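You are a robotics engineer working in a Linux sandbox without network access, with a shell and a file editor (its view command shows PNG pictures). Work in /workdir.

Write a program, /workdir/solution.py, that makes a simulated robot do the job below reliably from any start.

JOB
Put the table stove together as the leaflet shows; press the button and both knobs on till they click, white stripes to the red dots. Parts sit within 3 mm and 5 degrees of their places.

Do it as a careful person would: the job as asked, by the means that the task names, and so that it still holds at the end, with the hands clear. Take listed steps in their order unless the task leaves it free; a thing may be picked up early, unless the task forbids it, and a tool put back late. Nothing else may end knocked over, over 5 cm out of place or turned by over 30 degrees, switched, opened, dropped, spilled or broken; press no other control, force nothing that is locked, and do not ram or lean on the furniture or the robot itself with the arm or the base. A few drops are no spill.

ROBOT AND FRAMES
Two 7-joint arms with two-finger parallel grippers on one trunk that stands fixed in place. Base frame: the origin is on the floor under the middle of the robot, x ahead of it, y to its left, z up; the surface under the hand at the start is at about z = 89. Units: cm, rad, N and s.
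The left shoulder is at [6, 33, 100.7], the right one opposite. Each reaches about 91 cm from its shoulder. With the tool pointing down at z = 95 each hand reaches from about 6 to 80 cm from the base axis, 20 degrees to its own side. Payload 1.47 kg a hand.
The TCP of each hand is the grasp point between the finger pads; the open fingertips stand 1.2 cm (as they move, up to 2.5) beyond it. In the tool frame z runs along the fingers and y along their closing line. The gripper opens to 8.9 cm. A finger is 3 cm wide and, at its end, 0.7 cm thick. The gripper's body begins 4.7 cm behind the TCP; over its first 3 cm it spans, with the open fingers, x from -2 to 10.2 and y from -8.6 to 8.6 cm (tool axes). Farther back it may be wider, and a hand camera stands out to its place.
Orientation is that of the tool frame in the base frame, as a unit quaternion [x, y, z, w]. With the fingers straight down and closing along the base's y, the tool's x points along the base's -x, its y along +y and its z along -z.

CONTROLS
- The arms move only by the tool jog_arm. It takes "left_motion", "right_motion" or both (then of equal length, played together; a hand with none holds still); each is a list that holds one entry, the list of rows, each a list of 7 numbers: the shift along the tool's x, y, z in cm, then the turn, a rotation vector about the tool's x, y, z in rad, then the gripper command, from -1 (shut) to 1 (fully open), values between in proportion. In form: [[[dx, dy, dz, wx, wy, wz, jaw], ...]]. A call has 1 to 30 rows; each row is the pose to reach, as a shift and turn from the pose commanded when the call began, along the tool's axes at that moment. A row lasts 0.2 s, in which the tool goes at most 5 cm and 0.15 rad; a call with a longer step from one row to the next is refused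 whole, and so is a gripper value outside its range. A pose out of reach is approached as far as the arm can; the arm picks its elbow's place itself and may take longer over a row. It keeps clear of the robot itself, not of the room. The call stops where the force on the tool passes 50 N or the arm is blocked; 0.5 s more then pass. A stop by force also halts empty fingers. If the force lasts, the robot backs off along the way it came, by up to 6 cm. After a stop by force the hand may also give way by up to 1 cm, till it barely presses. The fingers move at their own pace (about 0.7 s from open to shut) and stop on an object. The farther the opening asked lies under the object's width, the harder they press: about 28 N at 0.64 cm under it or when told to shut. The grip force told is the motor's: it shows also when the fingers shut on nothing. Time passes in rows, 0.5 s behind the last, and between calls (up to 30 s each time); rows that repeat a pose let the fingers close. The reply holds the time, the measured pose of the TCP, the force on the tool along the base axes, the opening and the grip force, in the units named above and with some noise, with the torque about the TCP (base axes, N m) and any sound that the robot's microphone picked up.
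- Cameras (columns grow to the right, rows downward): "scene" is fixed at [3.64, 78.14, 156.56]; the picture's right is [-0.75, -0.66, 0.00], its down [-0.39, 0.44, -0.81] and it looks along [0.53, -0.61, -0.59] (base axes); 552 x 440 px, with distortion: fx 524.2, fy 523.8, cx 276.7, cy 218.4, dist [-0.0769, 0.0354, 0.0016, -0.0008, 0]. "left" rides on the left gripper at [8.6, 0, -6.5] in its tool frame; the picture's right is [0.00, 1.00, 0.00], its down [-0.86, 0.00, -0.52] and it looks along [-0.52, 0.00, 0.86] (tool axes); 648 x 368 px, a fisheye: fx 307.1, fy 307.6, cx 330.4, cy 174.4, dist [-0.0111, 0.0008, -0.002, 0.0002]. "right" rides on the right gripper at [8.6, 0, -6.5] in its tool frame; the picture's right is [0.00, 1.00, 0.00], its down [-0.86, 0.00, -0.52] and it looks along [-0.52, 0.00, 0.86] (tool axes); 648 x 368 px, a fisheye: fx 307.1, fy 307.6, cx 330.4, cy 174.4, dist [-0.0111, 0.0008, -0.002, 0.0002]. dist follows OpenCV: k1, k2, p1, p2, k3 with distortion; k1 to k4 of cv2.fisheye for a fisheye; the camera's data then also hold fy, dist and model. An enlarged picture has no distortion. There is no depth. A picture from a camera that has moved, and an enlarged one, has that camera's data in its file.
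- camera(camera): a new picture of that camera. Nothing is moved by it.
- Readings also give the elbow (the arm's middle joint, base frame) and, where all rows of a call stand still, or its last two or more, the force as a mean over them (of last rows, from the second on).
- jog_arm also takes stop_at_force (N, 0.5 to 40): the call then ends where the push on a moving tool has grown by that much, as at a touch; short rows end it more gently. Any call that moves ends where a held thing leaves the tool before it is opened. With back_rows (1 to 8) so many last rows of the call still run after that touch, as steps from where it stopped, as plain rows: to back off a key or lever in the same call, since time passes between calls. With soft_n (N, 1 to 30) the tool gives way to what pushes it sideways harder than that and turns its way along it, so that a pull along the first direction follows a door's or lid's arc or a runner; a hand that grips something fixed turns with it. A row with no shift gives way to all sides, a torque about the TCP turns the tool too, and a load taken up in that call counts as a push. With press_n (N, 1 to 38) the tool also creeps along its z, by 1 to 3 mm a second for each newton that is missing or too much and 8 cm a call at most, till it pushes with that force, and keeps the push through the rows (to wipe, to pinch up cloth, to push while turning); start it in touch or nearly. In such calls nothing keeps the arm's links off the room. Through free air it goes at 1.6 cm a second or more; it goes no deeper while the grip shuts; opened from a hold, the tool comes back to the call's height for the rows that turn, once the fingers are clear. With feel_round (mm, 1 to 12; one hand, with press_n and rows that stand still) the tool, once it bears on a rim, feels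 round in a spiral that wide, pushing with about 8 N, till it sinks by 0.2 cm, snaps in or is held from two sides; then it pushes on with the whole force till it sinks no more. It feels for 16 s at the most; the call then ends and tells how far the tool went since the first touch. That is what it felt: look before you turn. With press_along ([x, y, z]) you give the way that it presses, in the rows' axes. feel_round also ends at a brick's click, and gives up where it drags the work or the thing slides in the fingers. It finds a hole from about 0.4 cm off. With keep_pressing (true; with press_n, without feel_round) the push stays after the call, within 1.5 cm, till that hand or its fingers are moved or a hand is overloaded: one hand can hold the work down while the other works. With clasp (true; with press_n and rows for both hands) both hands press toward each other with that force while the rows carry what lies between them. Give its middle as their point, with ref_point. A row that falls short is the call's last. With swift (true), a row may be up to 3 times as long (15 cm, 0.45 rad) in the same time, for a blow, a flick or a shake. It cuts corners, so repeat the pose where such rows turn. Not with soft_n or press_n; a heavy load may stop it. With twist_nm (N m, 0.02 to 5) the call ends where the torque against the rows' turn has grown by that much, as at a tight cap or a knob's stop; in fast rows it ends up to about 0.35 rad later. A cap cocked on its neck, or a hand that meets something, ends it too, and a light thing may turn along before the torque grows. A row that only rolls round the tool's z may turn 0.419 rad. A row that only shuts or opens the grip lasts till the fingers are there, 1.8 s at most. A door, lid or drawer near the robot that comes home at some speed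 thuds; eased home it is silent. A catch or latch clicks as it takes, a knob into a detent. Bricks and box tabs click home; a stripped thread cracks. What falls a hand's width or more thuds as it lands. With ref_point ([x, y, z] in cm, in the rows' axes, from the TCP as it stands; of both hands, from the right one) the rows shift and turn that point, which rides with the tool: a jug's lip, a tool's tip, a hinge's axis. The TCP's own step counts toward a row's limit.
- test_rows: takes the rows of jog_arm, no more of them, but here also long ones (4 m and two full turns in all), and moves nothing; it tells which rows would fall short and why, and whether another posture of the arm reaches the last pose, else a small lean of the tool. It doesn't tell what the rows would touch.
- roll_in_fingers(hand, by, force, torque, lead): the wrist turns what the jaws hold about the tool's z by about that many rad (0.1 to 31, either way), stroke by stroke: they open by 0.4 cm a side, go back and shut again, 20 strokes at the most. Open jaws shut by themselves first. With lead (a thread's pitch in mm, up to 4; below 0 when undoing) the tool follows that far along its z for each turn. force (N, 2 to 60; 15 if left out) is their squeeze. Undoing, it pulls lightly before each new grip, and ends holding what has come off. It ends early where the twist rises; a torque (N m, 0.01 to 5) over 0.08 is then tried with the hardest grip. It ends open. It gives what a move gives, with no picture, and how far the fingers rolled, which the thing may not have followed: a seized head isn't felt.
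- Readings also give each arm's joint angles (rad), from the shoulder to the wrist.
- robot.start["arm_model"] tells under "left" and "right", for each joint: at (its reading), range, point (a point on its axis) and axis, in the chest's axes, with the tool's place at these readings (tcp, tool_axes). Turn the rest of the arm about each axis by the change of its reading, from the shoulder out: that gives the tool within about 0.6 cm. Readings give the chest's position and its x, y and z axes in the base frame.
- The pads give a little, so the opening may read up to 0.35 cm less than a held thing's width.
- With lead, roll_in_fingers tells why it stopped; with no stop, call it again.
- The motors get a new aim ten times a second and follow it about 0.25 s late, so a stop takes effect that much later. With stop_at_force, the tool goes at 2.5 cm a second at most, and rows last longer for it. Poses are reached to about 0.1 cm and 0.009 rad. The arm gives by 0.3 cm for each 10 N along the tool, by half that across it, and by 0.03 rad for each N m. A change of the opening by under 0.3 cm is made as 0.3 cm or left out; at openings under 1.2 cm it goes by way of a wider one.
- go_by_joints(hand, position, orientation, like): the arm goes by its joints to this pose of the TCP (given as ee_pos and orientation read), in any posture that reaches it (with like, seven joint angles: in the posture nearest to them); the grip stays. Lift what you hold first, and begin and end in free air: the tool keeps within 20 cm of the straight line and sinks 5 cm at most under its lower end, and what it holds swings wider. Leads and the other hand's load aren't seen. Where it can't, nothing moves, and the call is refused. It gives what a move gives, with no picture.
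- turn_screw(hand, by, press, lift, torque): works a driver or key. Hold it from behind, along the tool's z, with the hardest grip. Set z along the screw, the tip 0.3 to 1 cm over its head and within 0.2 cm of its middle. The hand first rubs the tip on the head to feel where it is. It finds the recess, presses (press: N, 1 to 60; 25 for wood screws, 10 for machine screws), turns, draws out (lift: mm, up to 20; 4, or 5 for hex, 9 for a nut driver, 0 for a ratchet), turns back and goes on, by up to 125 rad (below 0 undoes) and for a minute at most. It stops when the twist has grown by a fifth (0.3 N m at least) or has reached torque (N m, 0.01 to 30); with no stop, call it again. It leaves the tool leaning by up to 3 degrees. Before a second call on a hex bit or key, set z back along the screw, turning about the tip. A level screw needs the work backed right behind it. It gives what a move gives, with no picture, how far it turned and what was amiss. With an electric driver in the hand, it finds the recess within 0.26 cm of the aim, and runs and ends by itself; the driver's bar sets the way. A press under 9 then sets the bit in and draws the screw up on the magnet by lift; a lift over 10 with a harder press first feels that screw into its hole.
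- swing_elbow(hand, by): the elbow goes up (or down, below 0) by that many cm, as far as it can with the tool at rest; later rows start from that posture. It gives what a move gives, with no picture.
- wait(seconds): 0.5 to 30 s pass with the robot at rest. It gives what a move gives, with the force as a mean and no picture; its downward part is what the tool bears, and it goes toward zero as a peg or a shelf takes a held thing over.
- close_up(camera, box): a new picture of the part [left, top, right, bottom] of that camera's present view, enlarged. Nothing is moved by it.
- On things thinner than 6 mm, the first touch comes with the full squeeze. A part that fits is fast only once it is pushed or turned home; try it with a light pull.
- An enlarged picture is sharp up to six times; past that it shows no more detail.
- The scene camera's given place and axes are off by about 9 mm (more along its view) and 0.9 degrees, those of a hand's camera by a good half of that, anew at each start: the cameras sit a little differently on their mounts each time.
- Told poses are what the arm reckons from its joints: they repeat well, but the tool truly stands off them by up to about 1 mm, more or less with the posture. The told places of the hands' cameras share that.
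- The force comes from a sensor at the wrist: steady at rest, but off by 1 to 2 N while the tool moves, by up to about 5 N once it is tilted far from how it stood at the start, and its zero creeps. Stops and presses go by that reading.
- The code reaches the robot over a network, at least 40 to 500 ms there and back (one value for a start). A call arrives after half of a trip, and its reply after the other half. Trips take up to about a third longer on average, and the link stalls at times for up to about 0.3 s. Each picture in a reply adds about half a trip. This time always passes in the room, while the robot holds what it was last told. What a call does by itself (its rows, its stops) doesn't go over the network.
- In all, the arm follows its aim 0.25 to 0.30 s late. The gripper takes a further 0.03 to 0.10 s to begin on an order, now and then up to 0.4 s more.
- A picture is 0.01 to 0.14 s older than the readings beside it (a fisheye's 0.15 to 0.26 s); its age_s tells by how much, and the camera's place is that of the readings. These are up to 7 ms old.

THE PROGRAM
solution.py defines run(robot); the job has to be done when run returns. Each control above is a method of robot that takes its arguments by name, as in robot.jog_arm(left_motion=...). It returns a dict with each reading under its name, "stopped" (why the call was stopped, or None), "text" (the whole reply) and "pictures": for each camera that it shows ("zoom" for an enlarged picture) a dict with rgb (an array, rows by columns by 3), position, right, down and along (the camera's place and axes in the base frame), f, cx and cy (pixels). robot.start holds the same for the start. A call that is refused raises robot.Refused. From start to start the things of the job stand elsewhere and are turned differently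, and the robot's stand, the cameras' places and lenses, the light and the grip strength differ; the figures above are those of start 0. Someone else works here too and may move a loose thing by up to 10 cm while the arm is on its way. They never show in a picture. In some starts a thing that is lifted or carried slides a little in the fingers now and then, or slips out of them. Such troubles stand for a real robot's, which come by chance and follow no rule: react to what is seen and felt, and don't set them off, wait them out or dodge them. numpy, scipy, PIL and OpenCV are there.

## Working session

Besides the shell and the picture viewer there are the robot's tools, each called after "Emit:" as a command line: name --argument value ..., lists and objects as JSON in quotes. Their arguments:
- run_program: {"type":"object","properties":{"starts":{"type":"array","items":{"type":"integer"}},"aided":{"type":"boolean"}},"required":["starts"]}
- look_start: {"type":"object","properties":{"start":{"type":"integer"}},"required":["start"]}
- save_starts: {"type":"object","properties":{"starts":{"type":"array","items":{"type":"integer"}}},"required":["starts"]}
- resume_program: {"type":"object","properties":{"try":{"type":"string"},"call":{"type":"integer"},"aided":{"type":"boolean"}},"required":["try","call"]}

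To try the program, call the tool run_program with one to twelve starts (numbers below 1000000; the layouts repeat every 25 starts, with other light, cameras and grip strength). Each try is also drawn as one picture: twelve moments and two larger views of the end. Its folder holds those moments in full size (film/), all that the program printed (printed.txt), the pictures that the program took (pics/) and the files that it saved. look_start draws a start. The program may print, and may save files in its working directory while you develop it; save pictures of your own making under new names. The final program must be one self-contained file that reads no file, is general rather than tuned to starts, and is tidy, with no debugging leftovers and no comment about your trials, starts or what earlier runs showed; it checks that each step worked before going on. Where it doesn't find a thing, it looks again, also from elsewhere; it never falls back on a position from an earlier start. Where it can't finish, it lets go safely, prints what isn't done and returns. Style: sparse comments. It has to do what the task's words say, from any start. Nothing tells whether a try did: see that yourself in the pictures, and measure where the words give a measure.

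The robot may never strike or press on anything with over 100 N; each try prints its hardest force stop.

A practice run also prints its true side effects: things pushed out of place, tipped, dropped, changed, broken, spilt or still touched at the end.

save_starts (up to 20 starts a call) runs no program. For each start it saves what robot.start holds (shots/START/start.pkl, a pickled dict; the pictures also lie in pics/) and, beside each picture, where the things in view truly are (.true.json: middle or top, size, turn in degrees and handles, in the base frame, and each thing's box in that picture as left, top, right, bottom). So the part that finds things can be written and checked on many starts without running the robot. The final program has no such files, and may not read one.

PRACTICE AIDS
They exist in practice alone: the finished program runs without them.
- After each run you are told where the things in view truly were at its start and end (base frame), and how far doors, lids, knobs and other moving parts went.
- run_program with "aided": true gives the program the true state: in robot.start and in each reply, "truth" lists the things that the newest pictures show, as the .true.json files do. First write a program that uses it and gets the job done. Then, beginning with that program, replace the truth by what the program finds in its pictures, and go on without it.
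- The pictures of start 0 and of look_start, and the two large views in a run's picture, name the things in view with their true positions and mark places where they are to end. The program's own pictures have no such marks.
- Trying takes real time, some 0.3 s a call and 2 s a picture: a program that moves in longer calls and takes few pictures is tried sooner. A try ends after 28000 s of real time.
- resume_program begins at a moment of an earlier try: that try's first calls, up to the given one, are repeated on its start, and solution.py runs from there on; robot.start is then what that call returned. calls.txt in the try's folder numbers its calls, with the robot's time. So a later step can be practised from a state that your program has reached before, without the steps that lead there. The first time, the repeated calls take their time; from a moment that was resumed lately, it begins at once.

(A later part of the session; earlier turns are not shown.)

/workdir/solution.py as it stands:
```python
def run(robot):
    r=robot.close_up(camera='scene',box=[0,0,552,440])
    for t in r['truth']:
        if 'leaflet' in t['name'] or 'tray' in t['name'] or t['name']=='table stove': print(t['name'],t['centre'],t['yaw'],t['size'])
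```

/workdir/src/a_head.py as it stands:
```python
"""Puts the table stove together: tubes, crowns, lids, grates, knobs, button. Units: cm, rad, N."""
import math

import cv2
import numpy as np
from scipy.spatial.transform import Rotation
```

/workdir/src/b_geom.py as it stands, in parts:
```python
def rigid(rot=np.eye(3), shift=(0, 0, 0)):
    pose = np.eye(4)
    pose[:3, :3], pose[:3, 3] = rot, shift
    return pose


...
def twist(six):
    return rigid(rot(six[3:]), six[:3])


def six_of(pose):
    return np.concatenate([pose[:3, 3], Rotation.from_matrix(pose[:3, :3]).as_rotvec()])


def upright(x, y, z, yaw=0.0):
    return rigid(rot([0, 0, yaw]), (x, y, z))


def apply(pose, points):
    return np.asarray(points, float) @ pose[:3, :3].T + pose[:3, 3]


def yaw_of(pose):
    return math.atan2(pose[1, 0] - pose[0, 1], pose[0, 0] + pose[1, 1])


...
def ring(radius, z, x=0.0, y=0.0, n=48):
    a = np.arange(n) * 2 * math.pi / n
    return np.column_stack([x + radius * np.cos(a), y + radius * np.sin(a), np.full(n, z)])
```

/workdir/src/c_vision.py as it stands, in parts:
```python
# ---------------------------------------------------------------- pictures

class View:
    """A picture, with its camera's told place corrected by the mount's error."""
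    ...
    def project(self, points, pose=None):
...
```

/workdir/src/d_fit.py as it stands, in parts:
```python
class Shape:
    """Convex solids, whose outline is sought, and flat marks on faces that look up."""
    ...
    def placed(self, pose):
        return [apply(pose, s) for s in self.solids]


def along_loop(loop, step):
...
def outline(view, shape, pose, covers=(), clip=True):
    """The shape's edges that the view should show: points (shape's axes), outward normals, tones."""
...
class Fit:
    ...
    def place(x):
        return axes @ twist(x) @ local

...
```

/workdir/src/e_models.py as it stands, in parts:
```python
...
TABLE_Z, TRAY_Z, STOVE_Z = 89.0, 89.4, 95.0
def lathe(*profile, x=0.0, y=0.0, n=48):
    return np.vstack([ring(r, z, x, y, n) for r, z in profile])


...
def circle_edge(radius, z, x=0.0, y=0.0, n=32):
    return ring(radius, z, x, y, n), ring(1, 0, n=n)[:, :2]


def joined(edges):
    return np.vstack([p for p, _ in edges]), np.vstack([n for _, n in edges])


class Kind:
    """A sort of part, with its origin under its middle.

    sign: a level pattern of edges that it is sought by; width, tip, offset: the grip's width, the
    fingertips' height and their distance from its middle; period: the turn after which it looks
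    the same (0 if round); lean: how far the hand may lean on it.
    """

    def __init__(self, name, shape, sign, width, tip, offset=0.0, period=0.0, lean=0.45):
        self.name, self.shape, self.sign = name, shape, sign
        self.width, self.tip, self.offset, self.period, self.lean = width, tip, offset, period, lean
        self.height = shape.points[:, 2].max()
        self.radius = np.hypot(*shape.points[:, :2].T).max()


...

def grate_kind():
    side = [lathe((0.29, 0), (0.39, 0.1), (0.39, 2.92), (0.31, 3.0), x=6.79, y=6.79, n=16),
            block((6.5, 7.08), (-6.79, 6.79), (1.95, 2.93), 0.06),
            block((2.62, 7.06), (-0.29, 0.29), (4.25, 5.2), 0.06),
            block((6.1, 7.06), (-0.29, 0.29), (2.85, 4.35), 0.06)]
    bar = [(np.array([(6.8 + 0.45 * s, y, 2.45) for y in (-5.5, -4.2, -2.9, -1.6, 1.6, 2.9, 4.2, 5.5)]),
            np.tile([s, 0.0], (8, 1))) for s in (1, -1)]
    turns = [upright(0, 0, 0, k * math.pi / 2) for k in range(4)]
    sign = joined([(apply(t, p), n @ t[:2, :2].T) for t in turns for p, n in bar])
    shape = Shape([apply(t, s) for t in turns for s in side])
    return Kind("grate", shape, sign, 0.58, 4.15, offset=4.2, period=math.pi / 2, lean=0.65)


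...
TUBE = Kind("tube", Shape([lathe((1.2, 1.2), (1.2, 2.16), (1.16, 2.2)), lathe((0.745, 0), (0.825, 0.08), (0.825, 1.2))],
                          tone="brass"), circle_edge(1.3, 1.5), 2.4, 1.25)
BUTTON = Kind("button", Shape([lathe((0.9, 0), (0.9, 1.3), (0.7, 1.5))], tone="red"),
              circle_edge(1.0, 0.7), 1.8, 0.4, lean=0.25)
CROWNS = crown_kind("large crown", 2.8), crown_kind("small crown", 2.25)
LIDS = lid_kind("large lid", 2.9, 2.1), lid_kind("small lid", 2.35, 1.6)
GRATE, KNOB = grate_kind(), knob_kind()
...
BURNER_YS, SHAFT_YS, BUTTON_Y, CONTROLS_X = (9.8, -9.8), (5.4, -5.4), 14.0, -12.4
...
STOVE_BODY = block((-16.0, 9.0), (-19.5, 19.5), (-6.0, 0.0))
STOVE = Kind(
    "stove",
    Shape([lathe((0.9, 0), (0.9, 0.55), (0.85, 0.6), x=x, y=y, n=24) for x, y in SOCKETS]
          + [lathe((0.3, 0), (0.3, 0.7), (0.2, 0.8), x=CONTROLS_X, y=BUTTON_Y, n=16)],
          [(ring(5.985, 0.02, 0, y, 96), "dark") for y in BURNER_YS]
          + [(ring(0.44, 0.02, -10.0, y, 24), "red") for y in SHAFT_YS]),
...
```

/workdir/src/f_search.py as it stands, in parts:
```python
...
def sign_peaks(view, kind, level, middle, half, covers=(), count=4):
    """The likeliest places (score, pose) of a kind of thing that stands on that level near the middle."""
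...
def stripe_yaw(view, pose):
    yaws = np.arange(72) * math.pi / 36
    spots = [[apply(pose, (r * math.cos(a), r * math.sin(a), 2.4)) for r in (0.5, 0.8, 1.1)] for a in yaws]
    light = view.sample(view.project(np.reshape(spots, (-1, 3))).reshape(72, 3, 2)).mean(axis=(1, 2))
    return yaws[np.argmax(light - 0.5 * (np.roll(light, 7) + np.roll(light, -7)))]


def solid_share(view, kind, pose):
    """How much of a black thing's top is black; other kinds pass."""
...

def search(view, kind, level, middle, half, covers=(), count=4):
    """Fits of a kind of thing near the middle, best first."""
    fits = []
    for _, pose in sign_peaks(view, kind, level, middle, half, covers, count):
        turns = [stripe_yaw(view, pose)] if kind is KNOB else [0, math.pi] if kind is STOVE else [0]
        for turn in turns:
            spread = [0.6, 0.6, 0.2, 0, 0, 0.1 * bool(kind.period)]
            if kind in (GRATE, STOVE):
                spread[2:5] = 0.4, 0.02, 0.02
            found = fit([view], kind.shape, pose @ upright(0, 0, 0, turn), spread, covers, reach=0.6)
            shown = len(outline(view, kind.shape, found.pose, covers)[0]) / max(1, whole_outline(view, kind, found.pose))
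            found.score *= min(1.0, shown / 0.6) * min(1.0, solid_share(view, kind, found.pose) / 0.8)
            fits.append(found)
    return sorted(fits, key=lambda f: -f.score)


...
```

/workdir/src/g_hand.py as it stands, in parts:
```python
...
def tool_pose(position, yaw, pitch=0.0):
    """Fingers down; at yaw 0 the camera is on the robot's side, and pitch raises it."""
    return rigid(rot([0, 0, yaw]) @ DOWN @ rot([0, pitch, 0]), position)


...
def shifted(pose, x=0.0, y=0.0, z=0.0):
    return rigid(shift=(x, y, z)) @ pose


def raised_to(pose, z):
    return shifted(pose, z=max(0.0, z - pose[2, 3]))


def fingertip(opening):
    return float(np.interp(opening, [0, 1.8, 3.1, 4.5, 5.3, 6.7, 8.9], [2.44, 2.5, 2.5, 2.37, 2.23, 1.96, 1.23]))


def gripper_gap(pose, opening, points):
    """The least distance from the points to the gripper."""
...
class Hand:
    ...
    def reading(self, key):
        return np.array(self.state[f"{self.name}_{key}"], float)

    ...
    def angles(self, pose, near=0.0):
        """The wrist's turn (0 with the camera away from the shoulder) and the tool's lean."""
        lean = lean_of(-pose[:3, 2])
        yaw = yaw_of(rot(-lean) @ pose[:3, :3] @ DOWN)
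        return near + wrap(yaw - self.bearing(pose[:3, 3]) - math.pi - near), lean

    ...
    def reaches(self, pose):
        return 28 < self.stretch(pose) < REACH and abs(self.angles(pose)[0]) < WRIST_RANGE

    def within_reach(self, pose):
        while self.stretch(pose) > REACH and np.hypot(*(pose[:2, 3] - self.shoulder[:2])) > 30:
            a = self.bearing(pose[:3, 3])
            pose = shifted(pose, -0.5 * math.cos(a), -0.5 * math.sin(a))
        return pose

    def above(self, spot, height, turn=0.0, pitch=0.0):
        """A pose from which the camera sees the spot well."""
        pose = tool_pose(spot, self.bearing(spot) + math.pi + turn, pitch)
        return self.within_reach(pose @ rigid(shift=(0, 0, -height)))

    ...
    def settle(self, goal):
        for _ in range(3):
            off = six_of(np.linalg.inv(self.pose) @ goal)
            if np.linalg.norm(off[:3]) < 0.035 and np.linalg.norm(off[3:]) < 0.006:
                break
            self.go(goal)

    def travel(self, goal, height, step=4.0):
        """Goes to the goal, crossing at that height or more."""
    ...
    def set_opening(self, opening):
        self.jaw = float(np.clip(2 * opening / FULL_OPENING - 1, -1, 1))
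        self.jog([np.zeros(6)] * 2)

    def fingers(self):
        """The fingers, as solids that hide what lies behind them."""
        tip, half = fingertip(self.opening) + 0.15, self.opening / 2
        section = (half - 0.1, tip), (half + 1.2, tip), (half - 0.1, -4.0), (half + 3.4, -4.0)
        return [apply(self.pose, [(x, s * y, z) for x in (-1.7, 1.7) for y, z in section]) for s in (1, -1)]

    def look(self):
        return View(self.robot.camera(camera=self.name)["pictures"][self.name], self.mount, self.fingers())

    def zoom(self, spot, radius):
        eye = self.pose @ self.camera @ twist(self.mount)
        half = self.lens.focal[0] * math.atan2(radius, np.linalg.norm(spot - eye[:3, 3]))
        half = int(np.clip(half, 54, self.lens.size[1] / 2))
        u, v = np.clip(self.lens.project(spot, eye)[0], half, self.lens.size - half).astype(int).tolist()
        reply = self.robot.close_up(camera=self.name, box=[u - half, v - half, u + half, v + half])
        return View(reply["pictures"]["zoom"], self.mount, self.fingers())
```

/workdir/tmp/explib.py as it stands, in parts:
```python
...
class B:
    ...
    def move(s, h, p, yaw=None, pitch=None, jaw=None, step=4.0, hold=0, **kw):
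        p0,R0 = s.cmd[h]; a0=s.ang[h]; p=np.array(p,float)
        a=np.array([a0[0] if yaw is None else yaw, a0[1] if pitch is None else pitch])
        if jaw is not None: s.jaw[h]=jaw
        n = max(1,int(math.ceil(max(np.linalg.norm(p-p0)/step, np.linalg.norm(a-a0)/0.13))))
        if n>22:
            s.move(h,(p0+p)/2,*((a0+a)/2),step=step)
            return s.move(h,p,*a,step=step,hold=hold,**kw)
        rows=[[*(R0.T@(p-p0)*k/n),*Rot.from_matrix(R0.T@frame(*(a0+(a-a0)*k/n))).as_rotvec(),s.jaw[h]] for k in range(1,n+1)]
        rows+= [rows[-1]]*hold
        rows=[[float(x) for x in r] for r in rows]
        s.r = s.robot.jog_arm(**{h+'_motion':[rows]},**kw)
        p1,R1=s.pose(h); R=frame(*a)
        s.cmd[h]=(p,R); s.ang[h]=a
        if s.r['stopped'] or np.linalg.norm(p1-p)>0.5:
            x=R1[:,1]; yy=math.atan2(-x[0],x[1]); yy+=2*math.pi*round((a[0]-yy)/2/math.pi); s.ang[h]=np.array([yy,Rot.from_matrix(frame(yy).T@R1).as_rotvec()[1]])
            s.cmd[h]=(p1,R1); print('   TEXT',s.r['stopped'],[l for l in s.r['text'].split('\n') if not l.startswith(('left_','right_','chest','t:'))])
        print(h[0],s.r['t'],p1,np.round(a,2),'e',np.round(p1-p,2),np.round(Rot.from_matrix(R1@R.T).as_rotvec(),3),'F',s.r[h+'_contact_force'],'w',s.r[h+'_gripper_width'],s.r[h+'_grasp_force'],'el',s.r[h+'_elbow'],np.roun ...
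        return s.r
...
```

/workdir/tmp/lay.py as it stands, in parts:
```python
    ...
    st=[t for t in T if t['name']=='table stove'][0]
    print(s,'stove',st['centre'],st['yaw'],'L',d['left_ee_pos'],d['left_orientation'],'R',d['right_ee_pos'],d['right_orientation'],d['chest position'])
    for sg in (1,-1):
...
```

View /workdir/tmp/m.png

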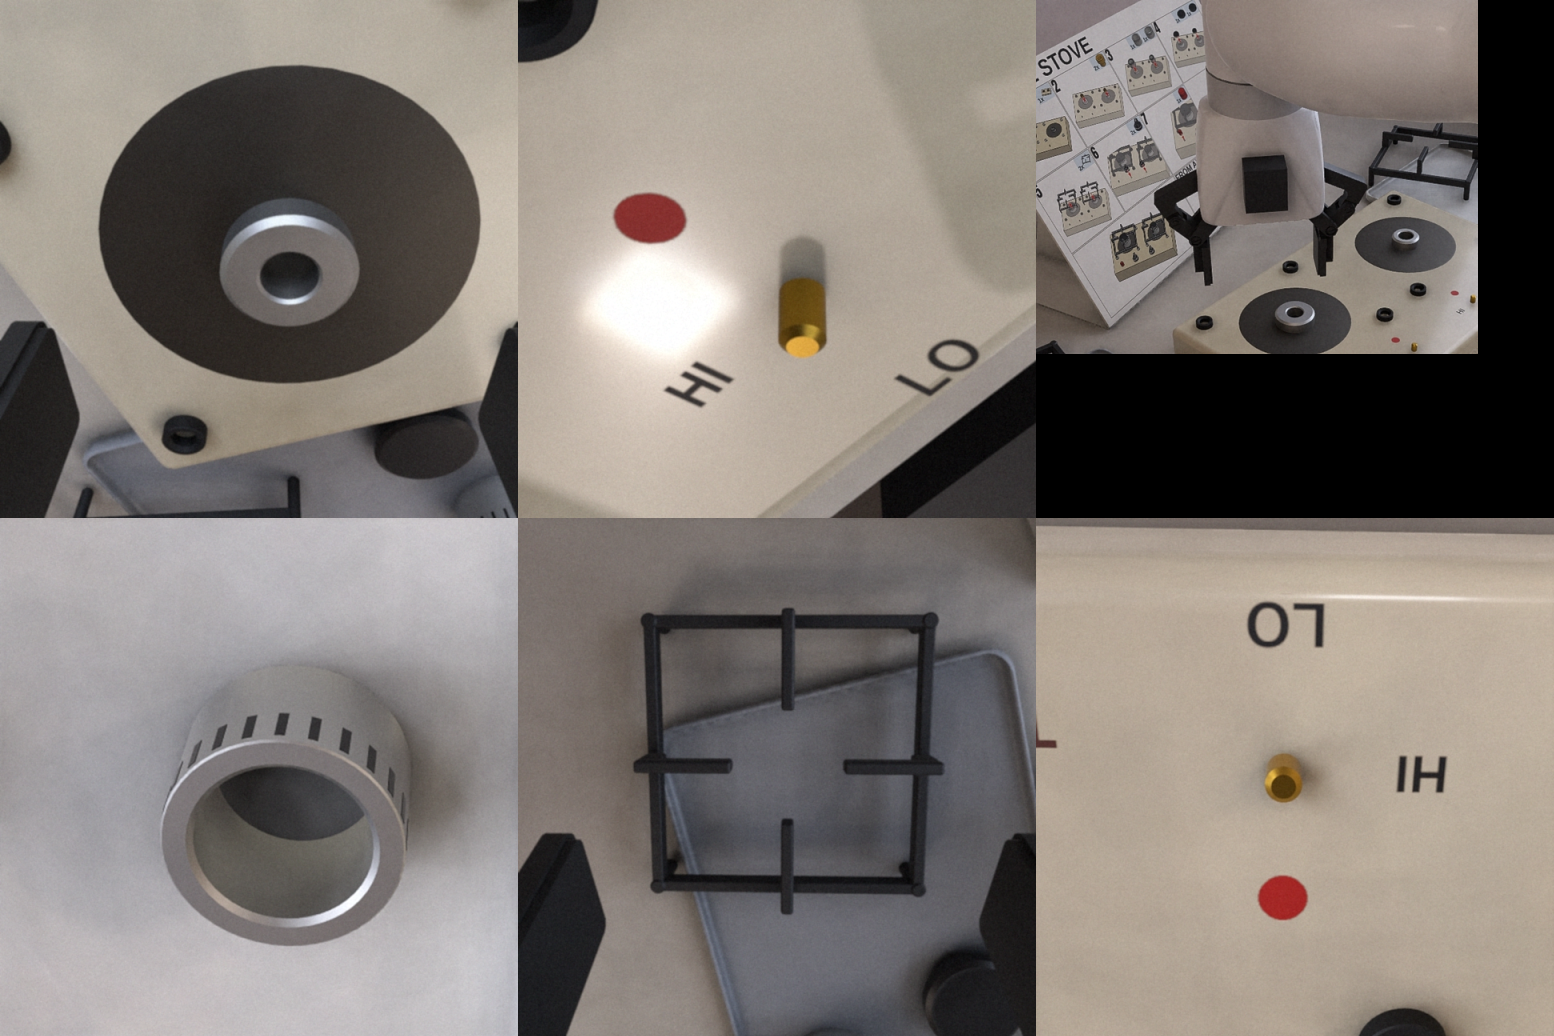

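```bash
cd /workdir; python3 - <<'E'
p='/workdir/src/e_models.py'; s=open(p).read()
a=s.index('class Kind:'); b=s.index('def grate_kind')
s=s[:a]+'''def top_rims(solids):
    rims = []
    for solid in solids:
        hull = cv2.convexHull(solid[:, :2].astype(np.float32))[:, 0].astype(float)
        rims.append(along_loop(np.column_stack([hull, np.full(len(hull), solid[:, 2].max())]), 0.5)[0])
    return np.vstack(rims)


class Kind:
    """A sort of part, with its origin under its middle.

    sign: a level pattern of edges that it is sought by; width, tip, offset: the grip's width, the
    fingertips' height and their distance from its middle; period: the turn after which it looks
    the same (0 if round); lean: how far the hand may lean on it.
    """

    def __init__(self, name, shape, sign, width, tip, offset=0.0, period=0.0, lean=0.45):
        self.name, self.shape, self.sign = name, shape, sign
        self.width, self.tip, self.offset, self.period, self.lean = width, tip, offset, period, lean
        self.height = shape.points[:, 2].max()
        self.radius = np.hypot(*shape.points[:, :2].T).max()
        self.rims = top_rims(shape.solids)

    def turns(self):
        """The turns about its axis that leave it as it is."""
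        return [upright(0, 0, 0, a) for a in np.arange(0, 6.28, self.period or math.pi / 12)]


def crown_kind(name, r, bore):
    marks = [(ring(bore + 0.125, 3.0), "steel"), (ring(bore, 2.9), "steel")]
    shape = Shape([lathe((r, 0), (r, 2.95), (r - 0.05, 3.0))], marks, "steel")
    return Kind(name, shape, joined([circle_edge(r, 3.0), circle_edge(bore + 0.06, 3.0)]), 2 * r, 1.0)


def lid_kind(name, r, spigot):
    solids = [lathe((r, 0.6), (r, 1.3), (r - 0.3, 1.5)), lathe((spigot - 0.12, 0), (spigot, 0.12), (spigot, 0.6))]
    return Kind(name, Shape(solids), circle_edge(r + 0.1, 1.0), 2 * r, 0.3)


'''+s[b:]
s=s.replace('0.58, 4.15, offset=4.2','0.58, 3.6, offset=4.8')
s=s.replace('circle_edge(1.3, 1.5), 2.4, 1.25)','circle_edge(1.3, 1.5), 2.4, 1.3)')
s=s.replace('circle_edge(1.0, 0.7), 1.8, 0.4, lean=0.25)','circle_edge(1.0, 0.7), 1.8, 0.25)')
s=s.replace('crown_kind("large crown", 2.8), crown_kind("small crown", 2.25)','crown_kind("large crown", 2.8, 2.15), crown_kind("small crown", 2.25, 1.65)')
open(p,'w').write(s)
p='/workdir/src/f_search.py'; s=open(p).read()
a=s.index('def search(')
s=s[:a]+'''def rate(view, kind, found, covers=()):
    """A fit's score, lessened where much of the thing is hidden or a black one isn't black."""
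    shown, whole = (len(outline(view, kind.shape, found.pose, covers, clip)[0]) for clip in (True, False))
    return found.score * min(1.0, shown / max(1, whole) / 0.6) * min(1.0, solid_share(view, kind, found.pose) / 0.8)


def search(view, kind, level, middle, half, covers=(), count=4):
    """Fits of a kind of thing near the middle, best first."""
    fits = []
    for _, pose in sign_peaks(view, kind, level, middle, half, covers, count):
        if kind is KNOB:
            pose = pose @ upright(0, 0, 0, stripe_yaw(view, pose))
        if kind is STOVE and pose[0, 0] < 0:
            pose = pose @ upright(0, 0, 0, math.pi)
        spread = [0.6, 0.6, 0.2, 0, 0, 0.1 * bool(kind.period)]
        if kind in (GRATE, STOVE):
            spread[2:5] = 0.4, 0.02, 0.02
        found = fit([view], kind.shape, pose, spread, covers, reach=0.6)
        found.score = rate(view, kind, found, covers)
        fits.append(found)
    return sorted(fits, key=lambda f: -f.score)
'''
open(p,'w').write(s)
E
cat > src/h_job.py <<'E'


# ---------------------------------------------------------------- the job


class Trouble(Exception):
    pass


class Step:
    """A part's place in the stove's axes, how high over it the part enters, and the push that it takes."""

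    def __init__(self, kind, side, place, entry, push=0):
        self.kind, self.side, self.seat, self.entry, self.push = kind, side, upright(*place), entry, push
        self.name = f"{kind.name} ({'left' if place[1] > 0 else 'right'})"


def leaflet_steps():
    burners = list(enumerate(zip((1, -1), BURNER_YS)))
    return ([Step(TUBE, side, (0, y, 0), 1.2) for _, (side, y) in burners]
            + [Step(CROWNS[k], side, (0, y, 0), 1.2) for k, (side, y) in burners]
            + [Step(LIDS[k], side, (0, y, 2.4), 0.6) for k, (side, y) in burners]
            + [Step(GRATE, side, (0, y, 0), 0.6) for _, (side, y) in burners]
            + [Step(KNOB, side, (CONTROLS_X, y, 0), 0.8, push=32) for side, y in zip((1, -1), SHAFT_YS)]
            + [Step(BUTTON, -1, (CONTROLS_X, BUTTON_Y, 0), 0.8, push=32)])


def grips(kind, pitch):
    """Poses of the tool in the part's axes; a leaning hand takes it near the pads' low corner."""
    slide = min(0.6, 2 * pitch)
    edge = (-kind.offset, 0, kind.tip + (1.5 - slide) * math.tan(pitch))
    grip = tool_pose(edge, math.pi, pitch) @ rigid(shift=(slide, 0, -fingertip(kind.width)))
    return [grip, upright(0, 0, 0, math.pi) @ grip] if kind is KNOB else [grip]


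def level(pose):
    return upright(*pose[:3, 3], yaw_of(pose))


def apart(a, b):
    return float(np.hypot(*(a[:2, 3] - b[:2, 3])))


class Plan:
    def __init__(self, hand, grip, pick, turn):
        self.hand, self.grip, self.pick, self.turn = hand, grip, pick, turn


class Job:
    # Where to look for parts: a spot in the stove's axes and the wrist's turn, both as for the left hand.
    LOOKOUTS = (-4, 29, -1.5), (-4, 36, 1.5), (-14, 12, 0.0), (2, 6, -1.2)
    # Views of the stove that calibrate a hand's camera: spot, height, wrist's turn, pitch.
    CALIBRATION = ((-5, 6, 15, -1.8, 0.0), (-5, 8, 9, -0.7, 0.35), (-7, 5, 13, 0.5, -0.1),
                   (-4, 7, 12, 1.8, 0.15), (-3, 9, 7, 0.0, 0.2))

    def __init__(self, robot):
        self.robot = robot
        self.hands = {hand.side: hand for hand in (Hand(robot, "left"), Hand(robot, "right"))}
        self.todo, self.done = leaflet_steps(), []
        self.stove, self.loose, self.busy = None, [], None

    # -- the room

    @property
    def top(self):
        return self.stove[2, 3]

    @property
    def free_height(self):
        return self.top + GRATE.height + 4.5

    def body(self):
        return [apply(self.stove, STOVE_BODY)]

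    def mounted(self):
        return [solid for step in self.done for solid in step.kind.shape.placed(self.stove @ step.seat)]

    def obstacles(self, beside):
        """Points on the upper rims of all that stands around, but for what is at that pose."""
        things = [(step.kind, self.stove @ step.seat) for step in self.done] + self.loose
        return np.vstack([apply(self.stove, top_rims([STOVE_BODY]))]
                         + [apply(pose, kind.rims) for kind, pose in things if apart(pose, beside) > 1.5])

    def park(self, hand):
        hand.travel(tool_pose((28, 33 * hand.side, 124), hand.side * math.pi / 2), hand.pose[2, 3] + 0.1
                    if self.stove is None else self.free_height)

    def use(self, hand):
        if self.busy not in (None, hand):
            self.park(self.busy)
        self.busy = hand
        return hand

    def move(self, hand, goal, height=None, step=4.0):
        if not hand.travel(goal, self.free_height if height is None else height, step):
            raise Trouble(f"the {hand.name} hand stopped short: {hand.state['stopped'] or 'out of reach'}")

    # -- the stove and the cameras

    def find_stove(self):
        def best_in(views):
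            fits = [f for view in views for f in search(view, STOVE, STOVE_Z, (60, 0), (25, 32), count=2)]
            return max(fits, key=lambda f: f.score, default=Fit(None))

        found = best_in([View(self.robot.start["pictures"][h.name], covers=h.fingers()) for h in self.hands.values()])
        for hand in self.hands.values():
            self.park(hand)
        for side, y, turn in ((1, 12, -1.5), (-1, -8, 1.5), (1, 5, 0), (-1, -5, 0)):
            if found.score > 0.8:
                break
            hand = self.use(self.hands[side])
            self.move(hand, hand.above((55, y, STOVE_Z), 20, turn), STOVE_Z + 15)
            found = max(found, best_in([hand.look()]), key=lambda f: f.score)
        if found.score < 0.65:
            raise Trouble("the stove was not found")
        self.stove = upright(*found.pose[:2, 3], STOVE_Z, yaw_of(found.pose))

    def calibrate(self, hand):
        """Finds how the camera sits on the hand, and where the stove is, from several views of it."""
        seen = []
        for x, y, height, turn, pitch in self.CALIBRATION:
            spot = apply(self.stove, (x, hand.side * y, 0))
            self.move(self.use(hand), hand.above(spot, height, hand.side * turn, pitch))
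            view = hand.zoom(spot, 12)
            fits = [fit([view], STOVE.shape, f.pose, [1, 1, 1, 0.05, 0.05, 0.05], reach=0.4)
                    for f in search(view, STOVE, self.top, self.stove[:2, 3], (3, 3), count=2)]
            found = max(fits, key=lambda f: f.score, default=Fit(None))
            if found.score > 0.6:
                seen.append((view, found))
        if len(seen) < 3:
            raise Trouble(f"the {hand.name} camera does not see the stove well")

        def misfit(x):
            stove = self.stove @ upright(*x[6:])
            gaps = [x[:6] / [1, 1, 1, 0.02, 0.02, 0.02], [(stove[2, 3] - STOVE_Z) / 0.05]]
            for view, found in seen:
                lever = np.eye(6)
                lever[:3, 3:] = np.cross(np.eye(3), apply(np.linalg.inv(found.pose), view.eye))
                cov = found.cov + lever @ np.diag([0.03 ** 2] * 3 + [0.001 ** 2] * 3) @ lever.T
                gap = six_of(np.linalg.inv(found.pose) @ view.pose @ np.linalg.inv(view.told @ twist(x[:6])) @ stove)
                gaps.append(np.linalg.solve(np.linalg.cholesky(cov), gap))
            return np.concatenate(gaps)

        x = least_squares(misfit, np.zeros(10), loss="soft_l1", f_scale=2.0).x
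        hand.mount, self.stove = x[:6], self.stove @ upright(*x[6:])
        note("calibrated", hand, seen, misfit(x))

    def sight_stove(self, hand, spot):
        """Brings the stove's place up to date with what this hand sees of it."""
        view = hand.zoom(spot, 12)
        return view

    # -- finding and taking a part

    def survey(self, side, lookout):
        """Looks over a stretch of the table and lists the loose parts there, likeliest first."""
        hand, (x, y, turn) = self.use(self.hands[side]), lookout
        spot = apply(self.stove, (x, side * y, TRAY_Z - STOVE_Z))
        self.move(hand, hand.above(spot, 23, side * turn))
        view, fits = hand.look(), []
        for kind in dict.fromkeys(step.kind for step in self.todo):
            for f in search(view, kind, spot[2] - 0.1, spot[:2] + (4, 0), (30, 22), self.body()):
                fits.append((f.score, kind, f.pose))
            if y < 19:
                fits += [(f.score, kind, f.pose) for f in search(view, kind, self.top, self.stove[:2, 3], (17, 20))
                         if all(apart(f.pose, self.stove @ step.seat) > 2 for step in self.done)]
        self.loose = []
        for score, kind, pose in sorted(fits, key=lambda f: -f[0]):
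            if score > 0.45 and all(apart(pose, p) > 0.6 * min(kind.radius + k.radius, 14) or (k is GRATE) != (kind is GRATE)
                                    for k, p in self.loose):
                self.loose.append((kind, pose))
        note("survey", view, fits)

    def best_turn(self, hand, kind, pose, grip, height):
        """The best way round to hold the part at that pose: its cost and the turn."""
        around, best = self.obstacles(pose), (math.inf, None)
        for turn in kind.turns():
            tool = pose @ turn @ grip
            if hand.reaches(tool) and hand.reaches(raised_to(tool, height)):
                gap = gripper_gap(tool, kind.width + 1.4, around)
                cost = 0.15 * abs(hand.angles(tool)[0]) + max(0.0, 1.3 - gap) ** 2 * 3 + 5 * (gap < 0.15)
                best = min(best, (cost, turn), key=lambda b: b[0])
        return best

    def carry_height(self, step):
        highest = max([1.2] + [s.seat[2, 3] + s.kind.height for s in self.done if s.kind is not step.kind or s.kind is not GRATE])
        return self.top + highest + 1.2

    def plan(self, step, pose, hands):
        kind, best = step.kind, (math.inf, None)
        for hand in hands:
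            for pitch in np.arange(0, kind.lean + 0.01, 0.05):
                own = 3 * pitch + 0.4 * (hand is not self.busy)
                for grip in grips(kind, pitch) if own < best[0] else ():
                    height = max(self.free_height, self.carry_height(step) + grip[2, 3])
                    (cost, turn), (more, seat_turn) = (self.best_turn(hand, kind, at, grip, height)
                                                       for at in (pose, self.stove @ step.seat))
                    if own + cost + more < best[0]:
                        best = own + cost + more, Plan(hand, grip, pose @ turn @ grip, seat_turn)
        return best[1]

    def examine(self, step, pose):
        """Looks closely at a part, from above it and from where it will be taken. Gives a plan or None."""
        kind, views = step.kind, []
        plan = self.plan(step, pose, self.hands.values())
        if plan is None:
            return None
        hand = self.use(plan.hand)
        hand.set_opening(FULL_OPENING)
        covers = self.body() if pose[2, 3] < self.top - 2 else []
        for back, rise in ((4.5, 6 + kind.radius), (0, kind.height - kind.tip + 2.5)):
            ahead = plan.pick[:2, 0] / np.linalg.norm(plan.pick[:2, 0])
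            goal = hand.within_reach(shifted(plan.pick, *(-back * ahead), rise))
            if back:
                goal = hand.within_reach(raised_to(goal, self.free_height))
            self.move(hand, goal, goal[2, 3] if views else None)
            views.append(hand.zoom(apply(pose, kind.shape.middle), kind.radius + 2.0))
            fits = search(views[-1], kind, pose[2, 3], pose[:2, 3], (2, 2), covers, count=2)
            note("examine", kind, views[-1], fits)
            if not fits or fits[0].score < 0.5 or apart(fits[0].pose, pose) > (0.7 if len(views) > 1 else 3):
                return None
            pose = fits[0].pose
            plan = self.plan(step, pose, [hand])
            if plan is None:
                return None
        found = fit(views, kind.shape, pose, [0.3, 0.3, 0.3, 0.03, 0.03, 0.1 * bool(kind.period)], covers, reach=0.25)
        note("examined", kind, views, found)
        if found.score < 0.6:
            return None
        plan = self.plan(step, found.pose if kind is GRATE else level(found.pose), [hand])
        return plan

    def seek(self, step):
        for side in (step.side, -step.side):
            for lookout in self.LOOKOUTS[:1] + self.LOOKOUTS:
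                self.survey(side, lookout)
                for pose in [pose for kind, pose in self.loose if kind is step.kind][:2]:
                    plan = self.examine(step, pose)
                    if plan:
                        return plan
        raise Trouble("the part was not found")

    def take(self, step, plan):
        hand, kind = plan.hand, step.kind
        hand.set_opening(kind.width + 1.4)
        self.move(hand, shifted(plan.pick, z=kind.height - kind.tip + 0.7), hand.pose[2, 3])
        hand.settle(shifted(plan.pick, z=kind.height - kind.tip + 0.7))
        if not hand.go(plan.pick, 0.4, stop_at_force=5):
            raise Trouble("the fingers met something")
        hand.settle(plan.pick)
        hand.set_opening(0)
        note("gripped", step, plan)
        if not -0.5 < hand.opening - kind.width < 0.2:
            raise Trouble(f"the grip is {hand.opening:.1f} cm wide")
        return np.linalg.inv(hand.pose) @ plan.pick @ np.linalg.inv(plan.grip)

    # -- setting it in place

    def see_held(self, hand, kind, held, spread):
        pose = hand.pose @ held
        view = hand.zoom(apply(pose, kind.shape.middle), kind.radius + 1.0)
        axes = pose @ upright(-kind.offset, 0, kind.tip + 0.7)
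        found = fit([view], kind.shape, pose, spread, reach=0.5, axes=axes)
        note("held", hand, kind, view, pose, axes, found)
        return np.linalg.inv(hand.pose) @ found.pose, found.score

    def put(self, step, plan, held):
        hand, kind = plan.hand, step.kind
        spread = [0.2, 0.1, 0.03, 0.01, 0.05, 0.02 * bool(kind.period)]
        held, _ = self.see_held(hand, kind, held, spread)

        def goal(rise):
            return shifted(self.stove @ step.seat @ plan.turn @ np.linalg.inv(held), z=rise)

        height = self.carry_height(step) + plan.grip[2, 3]
        self.move(hand, raised_to(hand.pose, height), height, 2.5)
        if hand.pose[0, 3] > goal(0)[0, 3] + 3:
            self.move(hand, shifted(hand.pose, x=goal(0)[0, 3] - hand.pose[0, 3]), height, 2.5)
        self.move(hand, goal(step.entry + 1.2), height, 2.5)
        held, _ = self.see_held(hand, kind, held, spread)
        view = hand.zoom(apply(self.stove @ step.seat, (0, 0, 0)), 12)
        found = fit([view], STOVE.shape, self.stove, [0.15, 0.15, 0.05, 0.002, 0.002, 0.005],
                    self.mounted() + kind.shape.placed(hand.pose @ held), reach=0.4, axes=self.stove @ step.seat)
        note("stove", step, view, self.stove, found)
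        if found.score > 0.6:
            self.stove = level(found.pose @ step.seat) @ np.linalg.inv(step.seat)
        hand.go(goal(step.entry + 0.3), 1.0)
        hand.settle(goal(step.entry + 0.3))
        hand.go(goal(-0.2), 0.15, stop_at_force=6)
        note("lowered", hand, goal(0))
        if step.push:
            hand.go(goal(-1.2), 0.12, stop_at_force=step.push - 6)
            note("pressed", hand, goal(0))
        hand.set_opening(kind.width + 1.4)
        hand.go(shifted(hand.pose, z=kind.height - kind.tip + 2.5), 1.0)

    def check(self, step, hand):
        seat = self.stove @ step.seat
        hand.set_opening(FULL_OPENING)
        view = hand.zoom(apply(seat, step.kind.shape.middle), step.kind.radius + 1.5)
        found = fit([view], step.kind.shape, seat, [0.3, 0.3, 0.3, 0.05, 0.05, 0.1 * bool(step.kind.period)], reach=0.4)
        note("check", step, view, seat, found)

    def do(self, step):
        plan = self.seek(step)
        self.put(step, plan, self.take(step, plan))
        self.check(step, plan.hand)

    def run(self):
        self.find_stove()
        for side in (-1, 1):
            self.calibrate(self.hands[side])
        while self.todo:
            note("step", self.todo[0])
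            self.do(self.todo[0])
            self.done.append(self.todo.pop(0))
        self.park(self.busy)


def run(robot):
    Job(robot).run()
E
sed -i 's/^from scipy.spatial.transform import Rotation/from scipy.optimize import least_squares\nfrom scipy.spatial.transform import Rotation/' src/a_head.py
cat > src/z_dev.py <<'E'


import pickle as _pickle, time as _time, traceback as _tb
np.set_printoptions(precision=3, suppress=True, linewidth=200)
_D = dict(n=0, truth={}, job=None, recs=[])
def _draw(view, items, name, crop=False):
    im = ((view.rgb[:, :, ::-1] / 255.0) ** 0.7 * 255).astype(np.uint8)
    k = 2 if view.fisheye else 1
    im = cv2.resize(im, None, fx=k, fy=k, interpolation=cv2.INTER_CUBIC)
    for shape, pose, *rest in items:
        p, n, t = outline(view, shape, pose)
        if len(p):
            uv = (view.project(apply(pose, p)) + 0.5) * k - 0.5
            for u in uv[::1 if view.fisheye else 2]: cv2.circle(im, (int(u[0] * 16), int(u[1] * 16)), 12, (0, 255, 0), -1, cv2.LINE_AA, 4)
            if rest: cv2.putText(im, rest[0], tuple(int(v) for v in uv.mean(0)), 0, 0.5, (0, 255, 255), 1)
    cv2.putText(im, f"{_D['n']} {name}", (4, 16), 0, 0.6, (0, 255, 255), 2)
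    cv2.imwrite(f"dev_{_D['n']:03d}_{name.replace(' ', '_')}.jpg", im)
def _true(kind, pose):
    best = None
    for t in _D.get('last') or []:
        if kind.name.split()[-1] in t['name'] and 'tray' not in t['name']:
            d = np.hypot(*(np.array(t['centre'][:2]) - pose[:2, 3]))
            if best is None or d < best[0]: best = d, t
    if best is None: return ''
    t = best[1]
    return f"TRUE d={np.array(t['centre']) - apply(pose, kind.shape.middle)} yaw {t['yaw'] + 90} tilt {t['tilt']}"
def note(what, *a):
    job = _D['job']
    if what == 'calibrated':
        hand, seen, r = a
        print(' calib', hand.name, hand.mount, six_of(job.stove), [round(f.score, 2) for _, f in seen], 'rms', np.sqrt(np.mean(r[7:] ** 2)).round(2))
    elif what == 'survey':
        view, fits = a
        sc = {id(p): s for s, k, p in fits}
        print(' survey', [(k.name, round(sc[id(p)], 2), p[:3, 3].round(1).tolist()) for k, p in job.loose])
        _draw(view, [(k.shape, p, f"{k.name} {sc[id(p)]:.2f}") for k, p in job.loose], 'survey')
    elif what == 'examine':
        kind, view, fits = a
        print(' examine', [(round(f.score, 2), f.pose[:3, 3].round(2).tolist()) for f in fits])
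        if not fits or fits[0].score < 0.75: _draw(view, [(kind.shape, f.pose) for f in fits[:1]], 'examine')
    elif what == 'examined':
        kind, views, f = a
        print(' examined', round(f.score, 2), six_of(f.pose), _true(kind, f.pose))
        _draw(views[-1], [(kind.shape, f.pose)], 'examined')
    elif what == 'gripped':
        step, plan = a; h = plan.hand
        print(' gripped', h.name, 'w', h.opening, 'F', h.reading('grasp_force'), h.reading('contact_force'), 'turn,lean', h.angles(h.pose), 'off', six_of(np.linalg.inv(plan.pick) @ h.pose))
    elif what == 'held':
        hand, kind, view, pose, axes, f = a
        loose = fit([view], kind.shape, pose, [0.5, 0.1, 0.5, 0.02, 0.2, 0.05 * bool(kind.period)], reach=0.6, axes=axes)
        d = lambda q: six_of(np.linalg.inv(axes) @ q @ np.linalg.inv(pose) @ axes)
        print(' held', round(f.score, 2), d(f.pose), 'loose', round(loose.score, 2), d(loose.pose), 'w', hand.opening, _true(kind, f.pose))
        _draw(view, [(kind.shape, f.pose)], 'held')
    elif what == 'stove':
        step, view, old, f = a
        print(' stove', round(f.score, 2), f.count, six_of(np.linalg.inv(old @ step.seat) @ f.pose @ step.seat))
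        _draw(view, [(STOVE.shape, f.pose)], 'stove')
    elif what in ('lowered', 'pressed'):
        hand, goal = a
        print(' ', what, hand.pose[:3, 3] - goal[:3, 3], 'F', hand.reading('contact_force'), 'T', hand.reading('ft_torque'), 'w', hand.opening)
    elif what == 'check':
        step, view, seat, f = a
        print(' check', round(f.score, 2), six_of(np.linalg.inv(seat) @ f.pose), _true(step.kind, seat))
        _draw(view, [(step.kind.shape, f.pose)], 'check')
    elif what == 'step':
        print('STEP', a[0].name, 'call', _D['n'], 't', max(h.state['t'] for h in job.hands.values()))
    else:
        print(' ', what, *a)
class _Spy:
    def __init__(self, robot): self._r = robot; self.start = robot.start; self.Refused = robot.Refused
    def __getattr__(self, name):
        def call(**kw):
            r = getattr(self._r, name)(**kw); _D['n'] += 1
            if r.get('truth'): _D['last'] = r['truth']
            extra = [l for l in r['text'].split('\n') if l.strip() and not l.startswith(('left_', 'right_', 'chest', 't:', 'right joints allow', 'left joints allow'))]
            if name not in ('camera', 'close_up') and (extra or r.get('stopped')): print('    ', _D['n'], name, r.get('stopped'), extra)
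            if 'right_elbow' in r:
                _D['elbow'] = min(_D.get('elbow', 0), r['right_elbow'][1])
                if r['right_elbow'][1] < -44: print('    ELBOW', _D['n'], r['right_elbow'], r['right_ee_pos'])
            return r
        return call
_Job = Job
class Job(_Job):
    def __init__(self, robot):
        _D['job'] = self
        super().__init__(robot)
_run = run
def run(robot):
    t0 = _time.process_time()
    try: _run(_Spy(robot))
    finally: print('END calls', _D['n'], 'cpu', round(_time.process_time() - t0, 1), 'elbow', _D.get('elbow'))
E
cat > build.sh <<'E'
#!/bin/sh
cd /workdir; cat src/*.py > solution.py; python3 -c "import ast;ast.parse(open('solution.py').read())"; python3 -m pyflakes solution.py 2>/dev/null; wc -l solution.py
E
chmod +x build.sh; ./build.sh; python3 -c "import solution"
```

```text
998 solution.py
```

Emit:
run_program --starts '[0]' --aided true

```text
start 0: the program ran to its end; ended at 610 s after 399 calls; force stops 0; side effects: none; picture: runs/006_start0/film.png
truly, at the start (base frame, cm): table stove middle [54.3, 8.6, 92.6], turned -91.0 degrees; brass mixing tube middle [44.4, 46.5, 90.5], turned -90.0 degrees; large burner crown middle [51.9, 45.7, 90.9], turned -90.0 degrees; large burner lid middle [55.1, 36.6, 90.1], turned 111.0 degrees; stove grate middle [72.0, 43.6, 91.8], turned 166.0 degrees; brass mixing tube middle [40.3, -19.3, 90.5], turned -174.0 degrees; small burner crown middle [49.5, -19.2, 90.9], turned -90.0 degrees; small burner lid middle [49.5, -28.8, 90.1], turned -90.0 degrees; stove grate middle [69.9, -26.5, 91.8], turned -159.0 degrees; stove knob middle [44.4, 35.5, 90.6], turned -90.0 degrees; stove knob middle [42.0, -29.5, 90.6], turned -90.0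 degrees; igniter button middle [42.0, -23.7, 90.1], turned -90.0 degrees; white stove parts tray middle [55.5, -24.0, 89.5], turned -90.0 degrees
truly, at the end (base frame, cm): table stove middle [54.3, 8.6, 92.6], turned -91.0 degrees; large burner crown middle [56.8, 18.4, 96.5], turned -122.0 degrees; large burner lid middle [56.9, 18.4, 98.1], turned 49.0 degrees; stove grate middle [56.8, 18.4, 97.6], turned 179.0 degrees; small burner crown middle [56.4, -1.3, 96.5], turned -76.0 degrees; small burner lid middle [56.5, -1.2, 98.1], turned -62.0 degrees; stove grate middle [56.4, -1.2, 97.6], turned 179.0 degrees; stove knob middle [44.3, 14.2, 96.2], turned -91.0 degrees; stove knob middle [44.1, 3.4, 96.2], turned -91.0 degrees; igniter button middle [44.5, 22.8, 95.8], turned -75.0 degrees
.22, 126.21] [42.04, -29.51, 105.11]
 held 0.92 [-0.002 -0.043 -0.024 -0.    -0.002  0.   ] loose 0.93 [-0.005 -0.044 -0.029  0.    -0.002  0.001] w 1.2 TRUE d=[-0.059  0.029  0.063] yaw -1.0 tilt 0
 stove 0.95 170 [ 0.141 -0.003  0.001  0.     0.     0.004]
     356 jog_arm stopped in row 12 (right hand): the force on the tool changed by as much as was asked; the commanded pose now lies on the row's line, as far along as the tool got ["stopped in row 12 (right hand): the force on the tool changed by as much as was asked; the commanded pose now lies on the row's line, as far along as the tool got"]
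  lowered [-0.009  0.009  0.066] F [-0.5  0.8  0.5] T [-0.11 -0.07  0.01] w 1.2
     357 jog_arm None ['heard: snap']
  pressed [-0.029 -0.001 -0.054] F [-8.5 -5.8 19.7] T [-0.24  0.07  0.01] w 1.2
 check 0.76 [0.01  0.012 0.022 0.002 0.009 0.003] TRUE d=[-0.069 -0.012 -0.02 ] yaw -1.0 tilt 0
STEP button (left) call 361 t 552.2
 survey [('button', 0.84, [42.0, -23.6, 89.3])]
    ELBOW 366 [-3.6, -45.51, 125.9] [37.58, -24.76, 104.67]
 examine [(0.96, [42.03, -23.7, 89.36])]
 examine [(0.98, [42.04, -23.71, 89.38])]
 examined 0.94 [ 42.038 -23.713  89.383  -0.     -0.001   0.   ] TRUE d=[-0.038  0.012 -0.033] yaw 0.0 tilt 0
 gripped right w 1.76 F 27.3 [-0.3  0.6 -0.1] turn,lean (0.011004635145231312, array([ 0.043, -0.146,  0.   ])) off [ 0.072  0.056 -0.049  0.004  0.002  0.001]
 held 0.99 [-0.006 -0.066  0.02  -0.    -0.005  0.   ] loose 0.99 [ 0.001 -0.065  0.03  -0.001 -0.005  0.   ] w 1.76 TRUE d=[-0.051 -0.022  0.047] yaw 0.0 tilt 0
 held 0.95 [-0.035  0.005  0.028  0.     0.004  0.   ] loose 0.96 [ 0.032  0.005  0.085  0.001  0.061 -0.   ] w 1.76 TRUE d=[ 0.028 -0.021  0.009] yaw 14.0 tilt 0
 stove 0.97 98 [-0.059  0.002 -0.002  0.     0.     0.   ]
     392 jog_arm stopped in row 10 (right hand): the force on the tool changed by as much as was asked; the commanded pose now lies on the row's line, as far along as the tool got ['heard: snap', "stopped in row 10 (right hand): the force on the tool changed by as much as was asked; the commanded pose now lies on the row's line, as far along as the tool got"]
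  lowered [-0.011 -0.031  0.028] F [-0.8  0.6 -1.3] T [-0.09 -0.14 -0.01] w 1.76
  pressed [-0.011 -0.051  0.018] F [-5.1 -7.5 11.5] T [-0.24  0.03 -0.03] w 1.76
 check 1.0 [ 0.036  0.023  0.019  0.001 -0.001 -0.   ] TRUE d=[ 0.004 -0.012  0.037] yaw 15.0 tilt 0
    ELBOW 399 [-1.1, -49.28, 124.6] [28.02, -33.1, 123.97]
END calls 399 cpu 20.1 elbow -53.7
```

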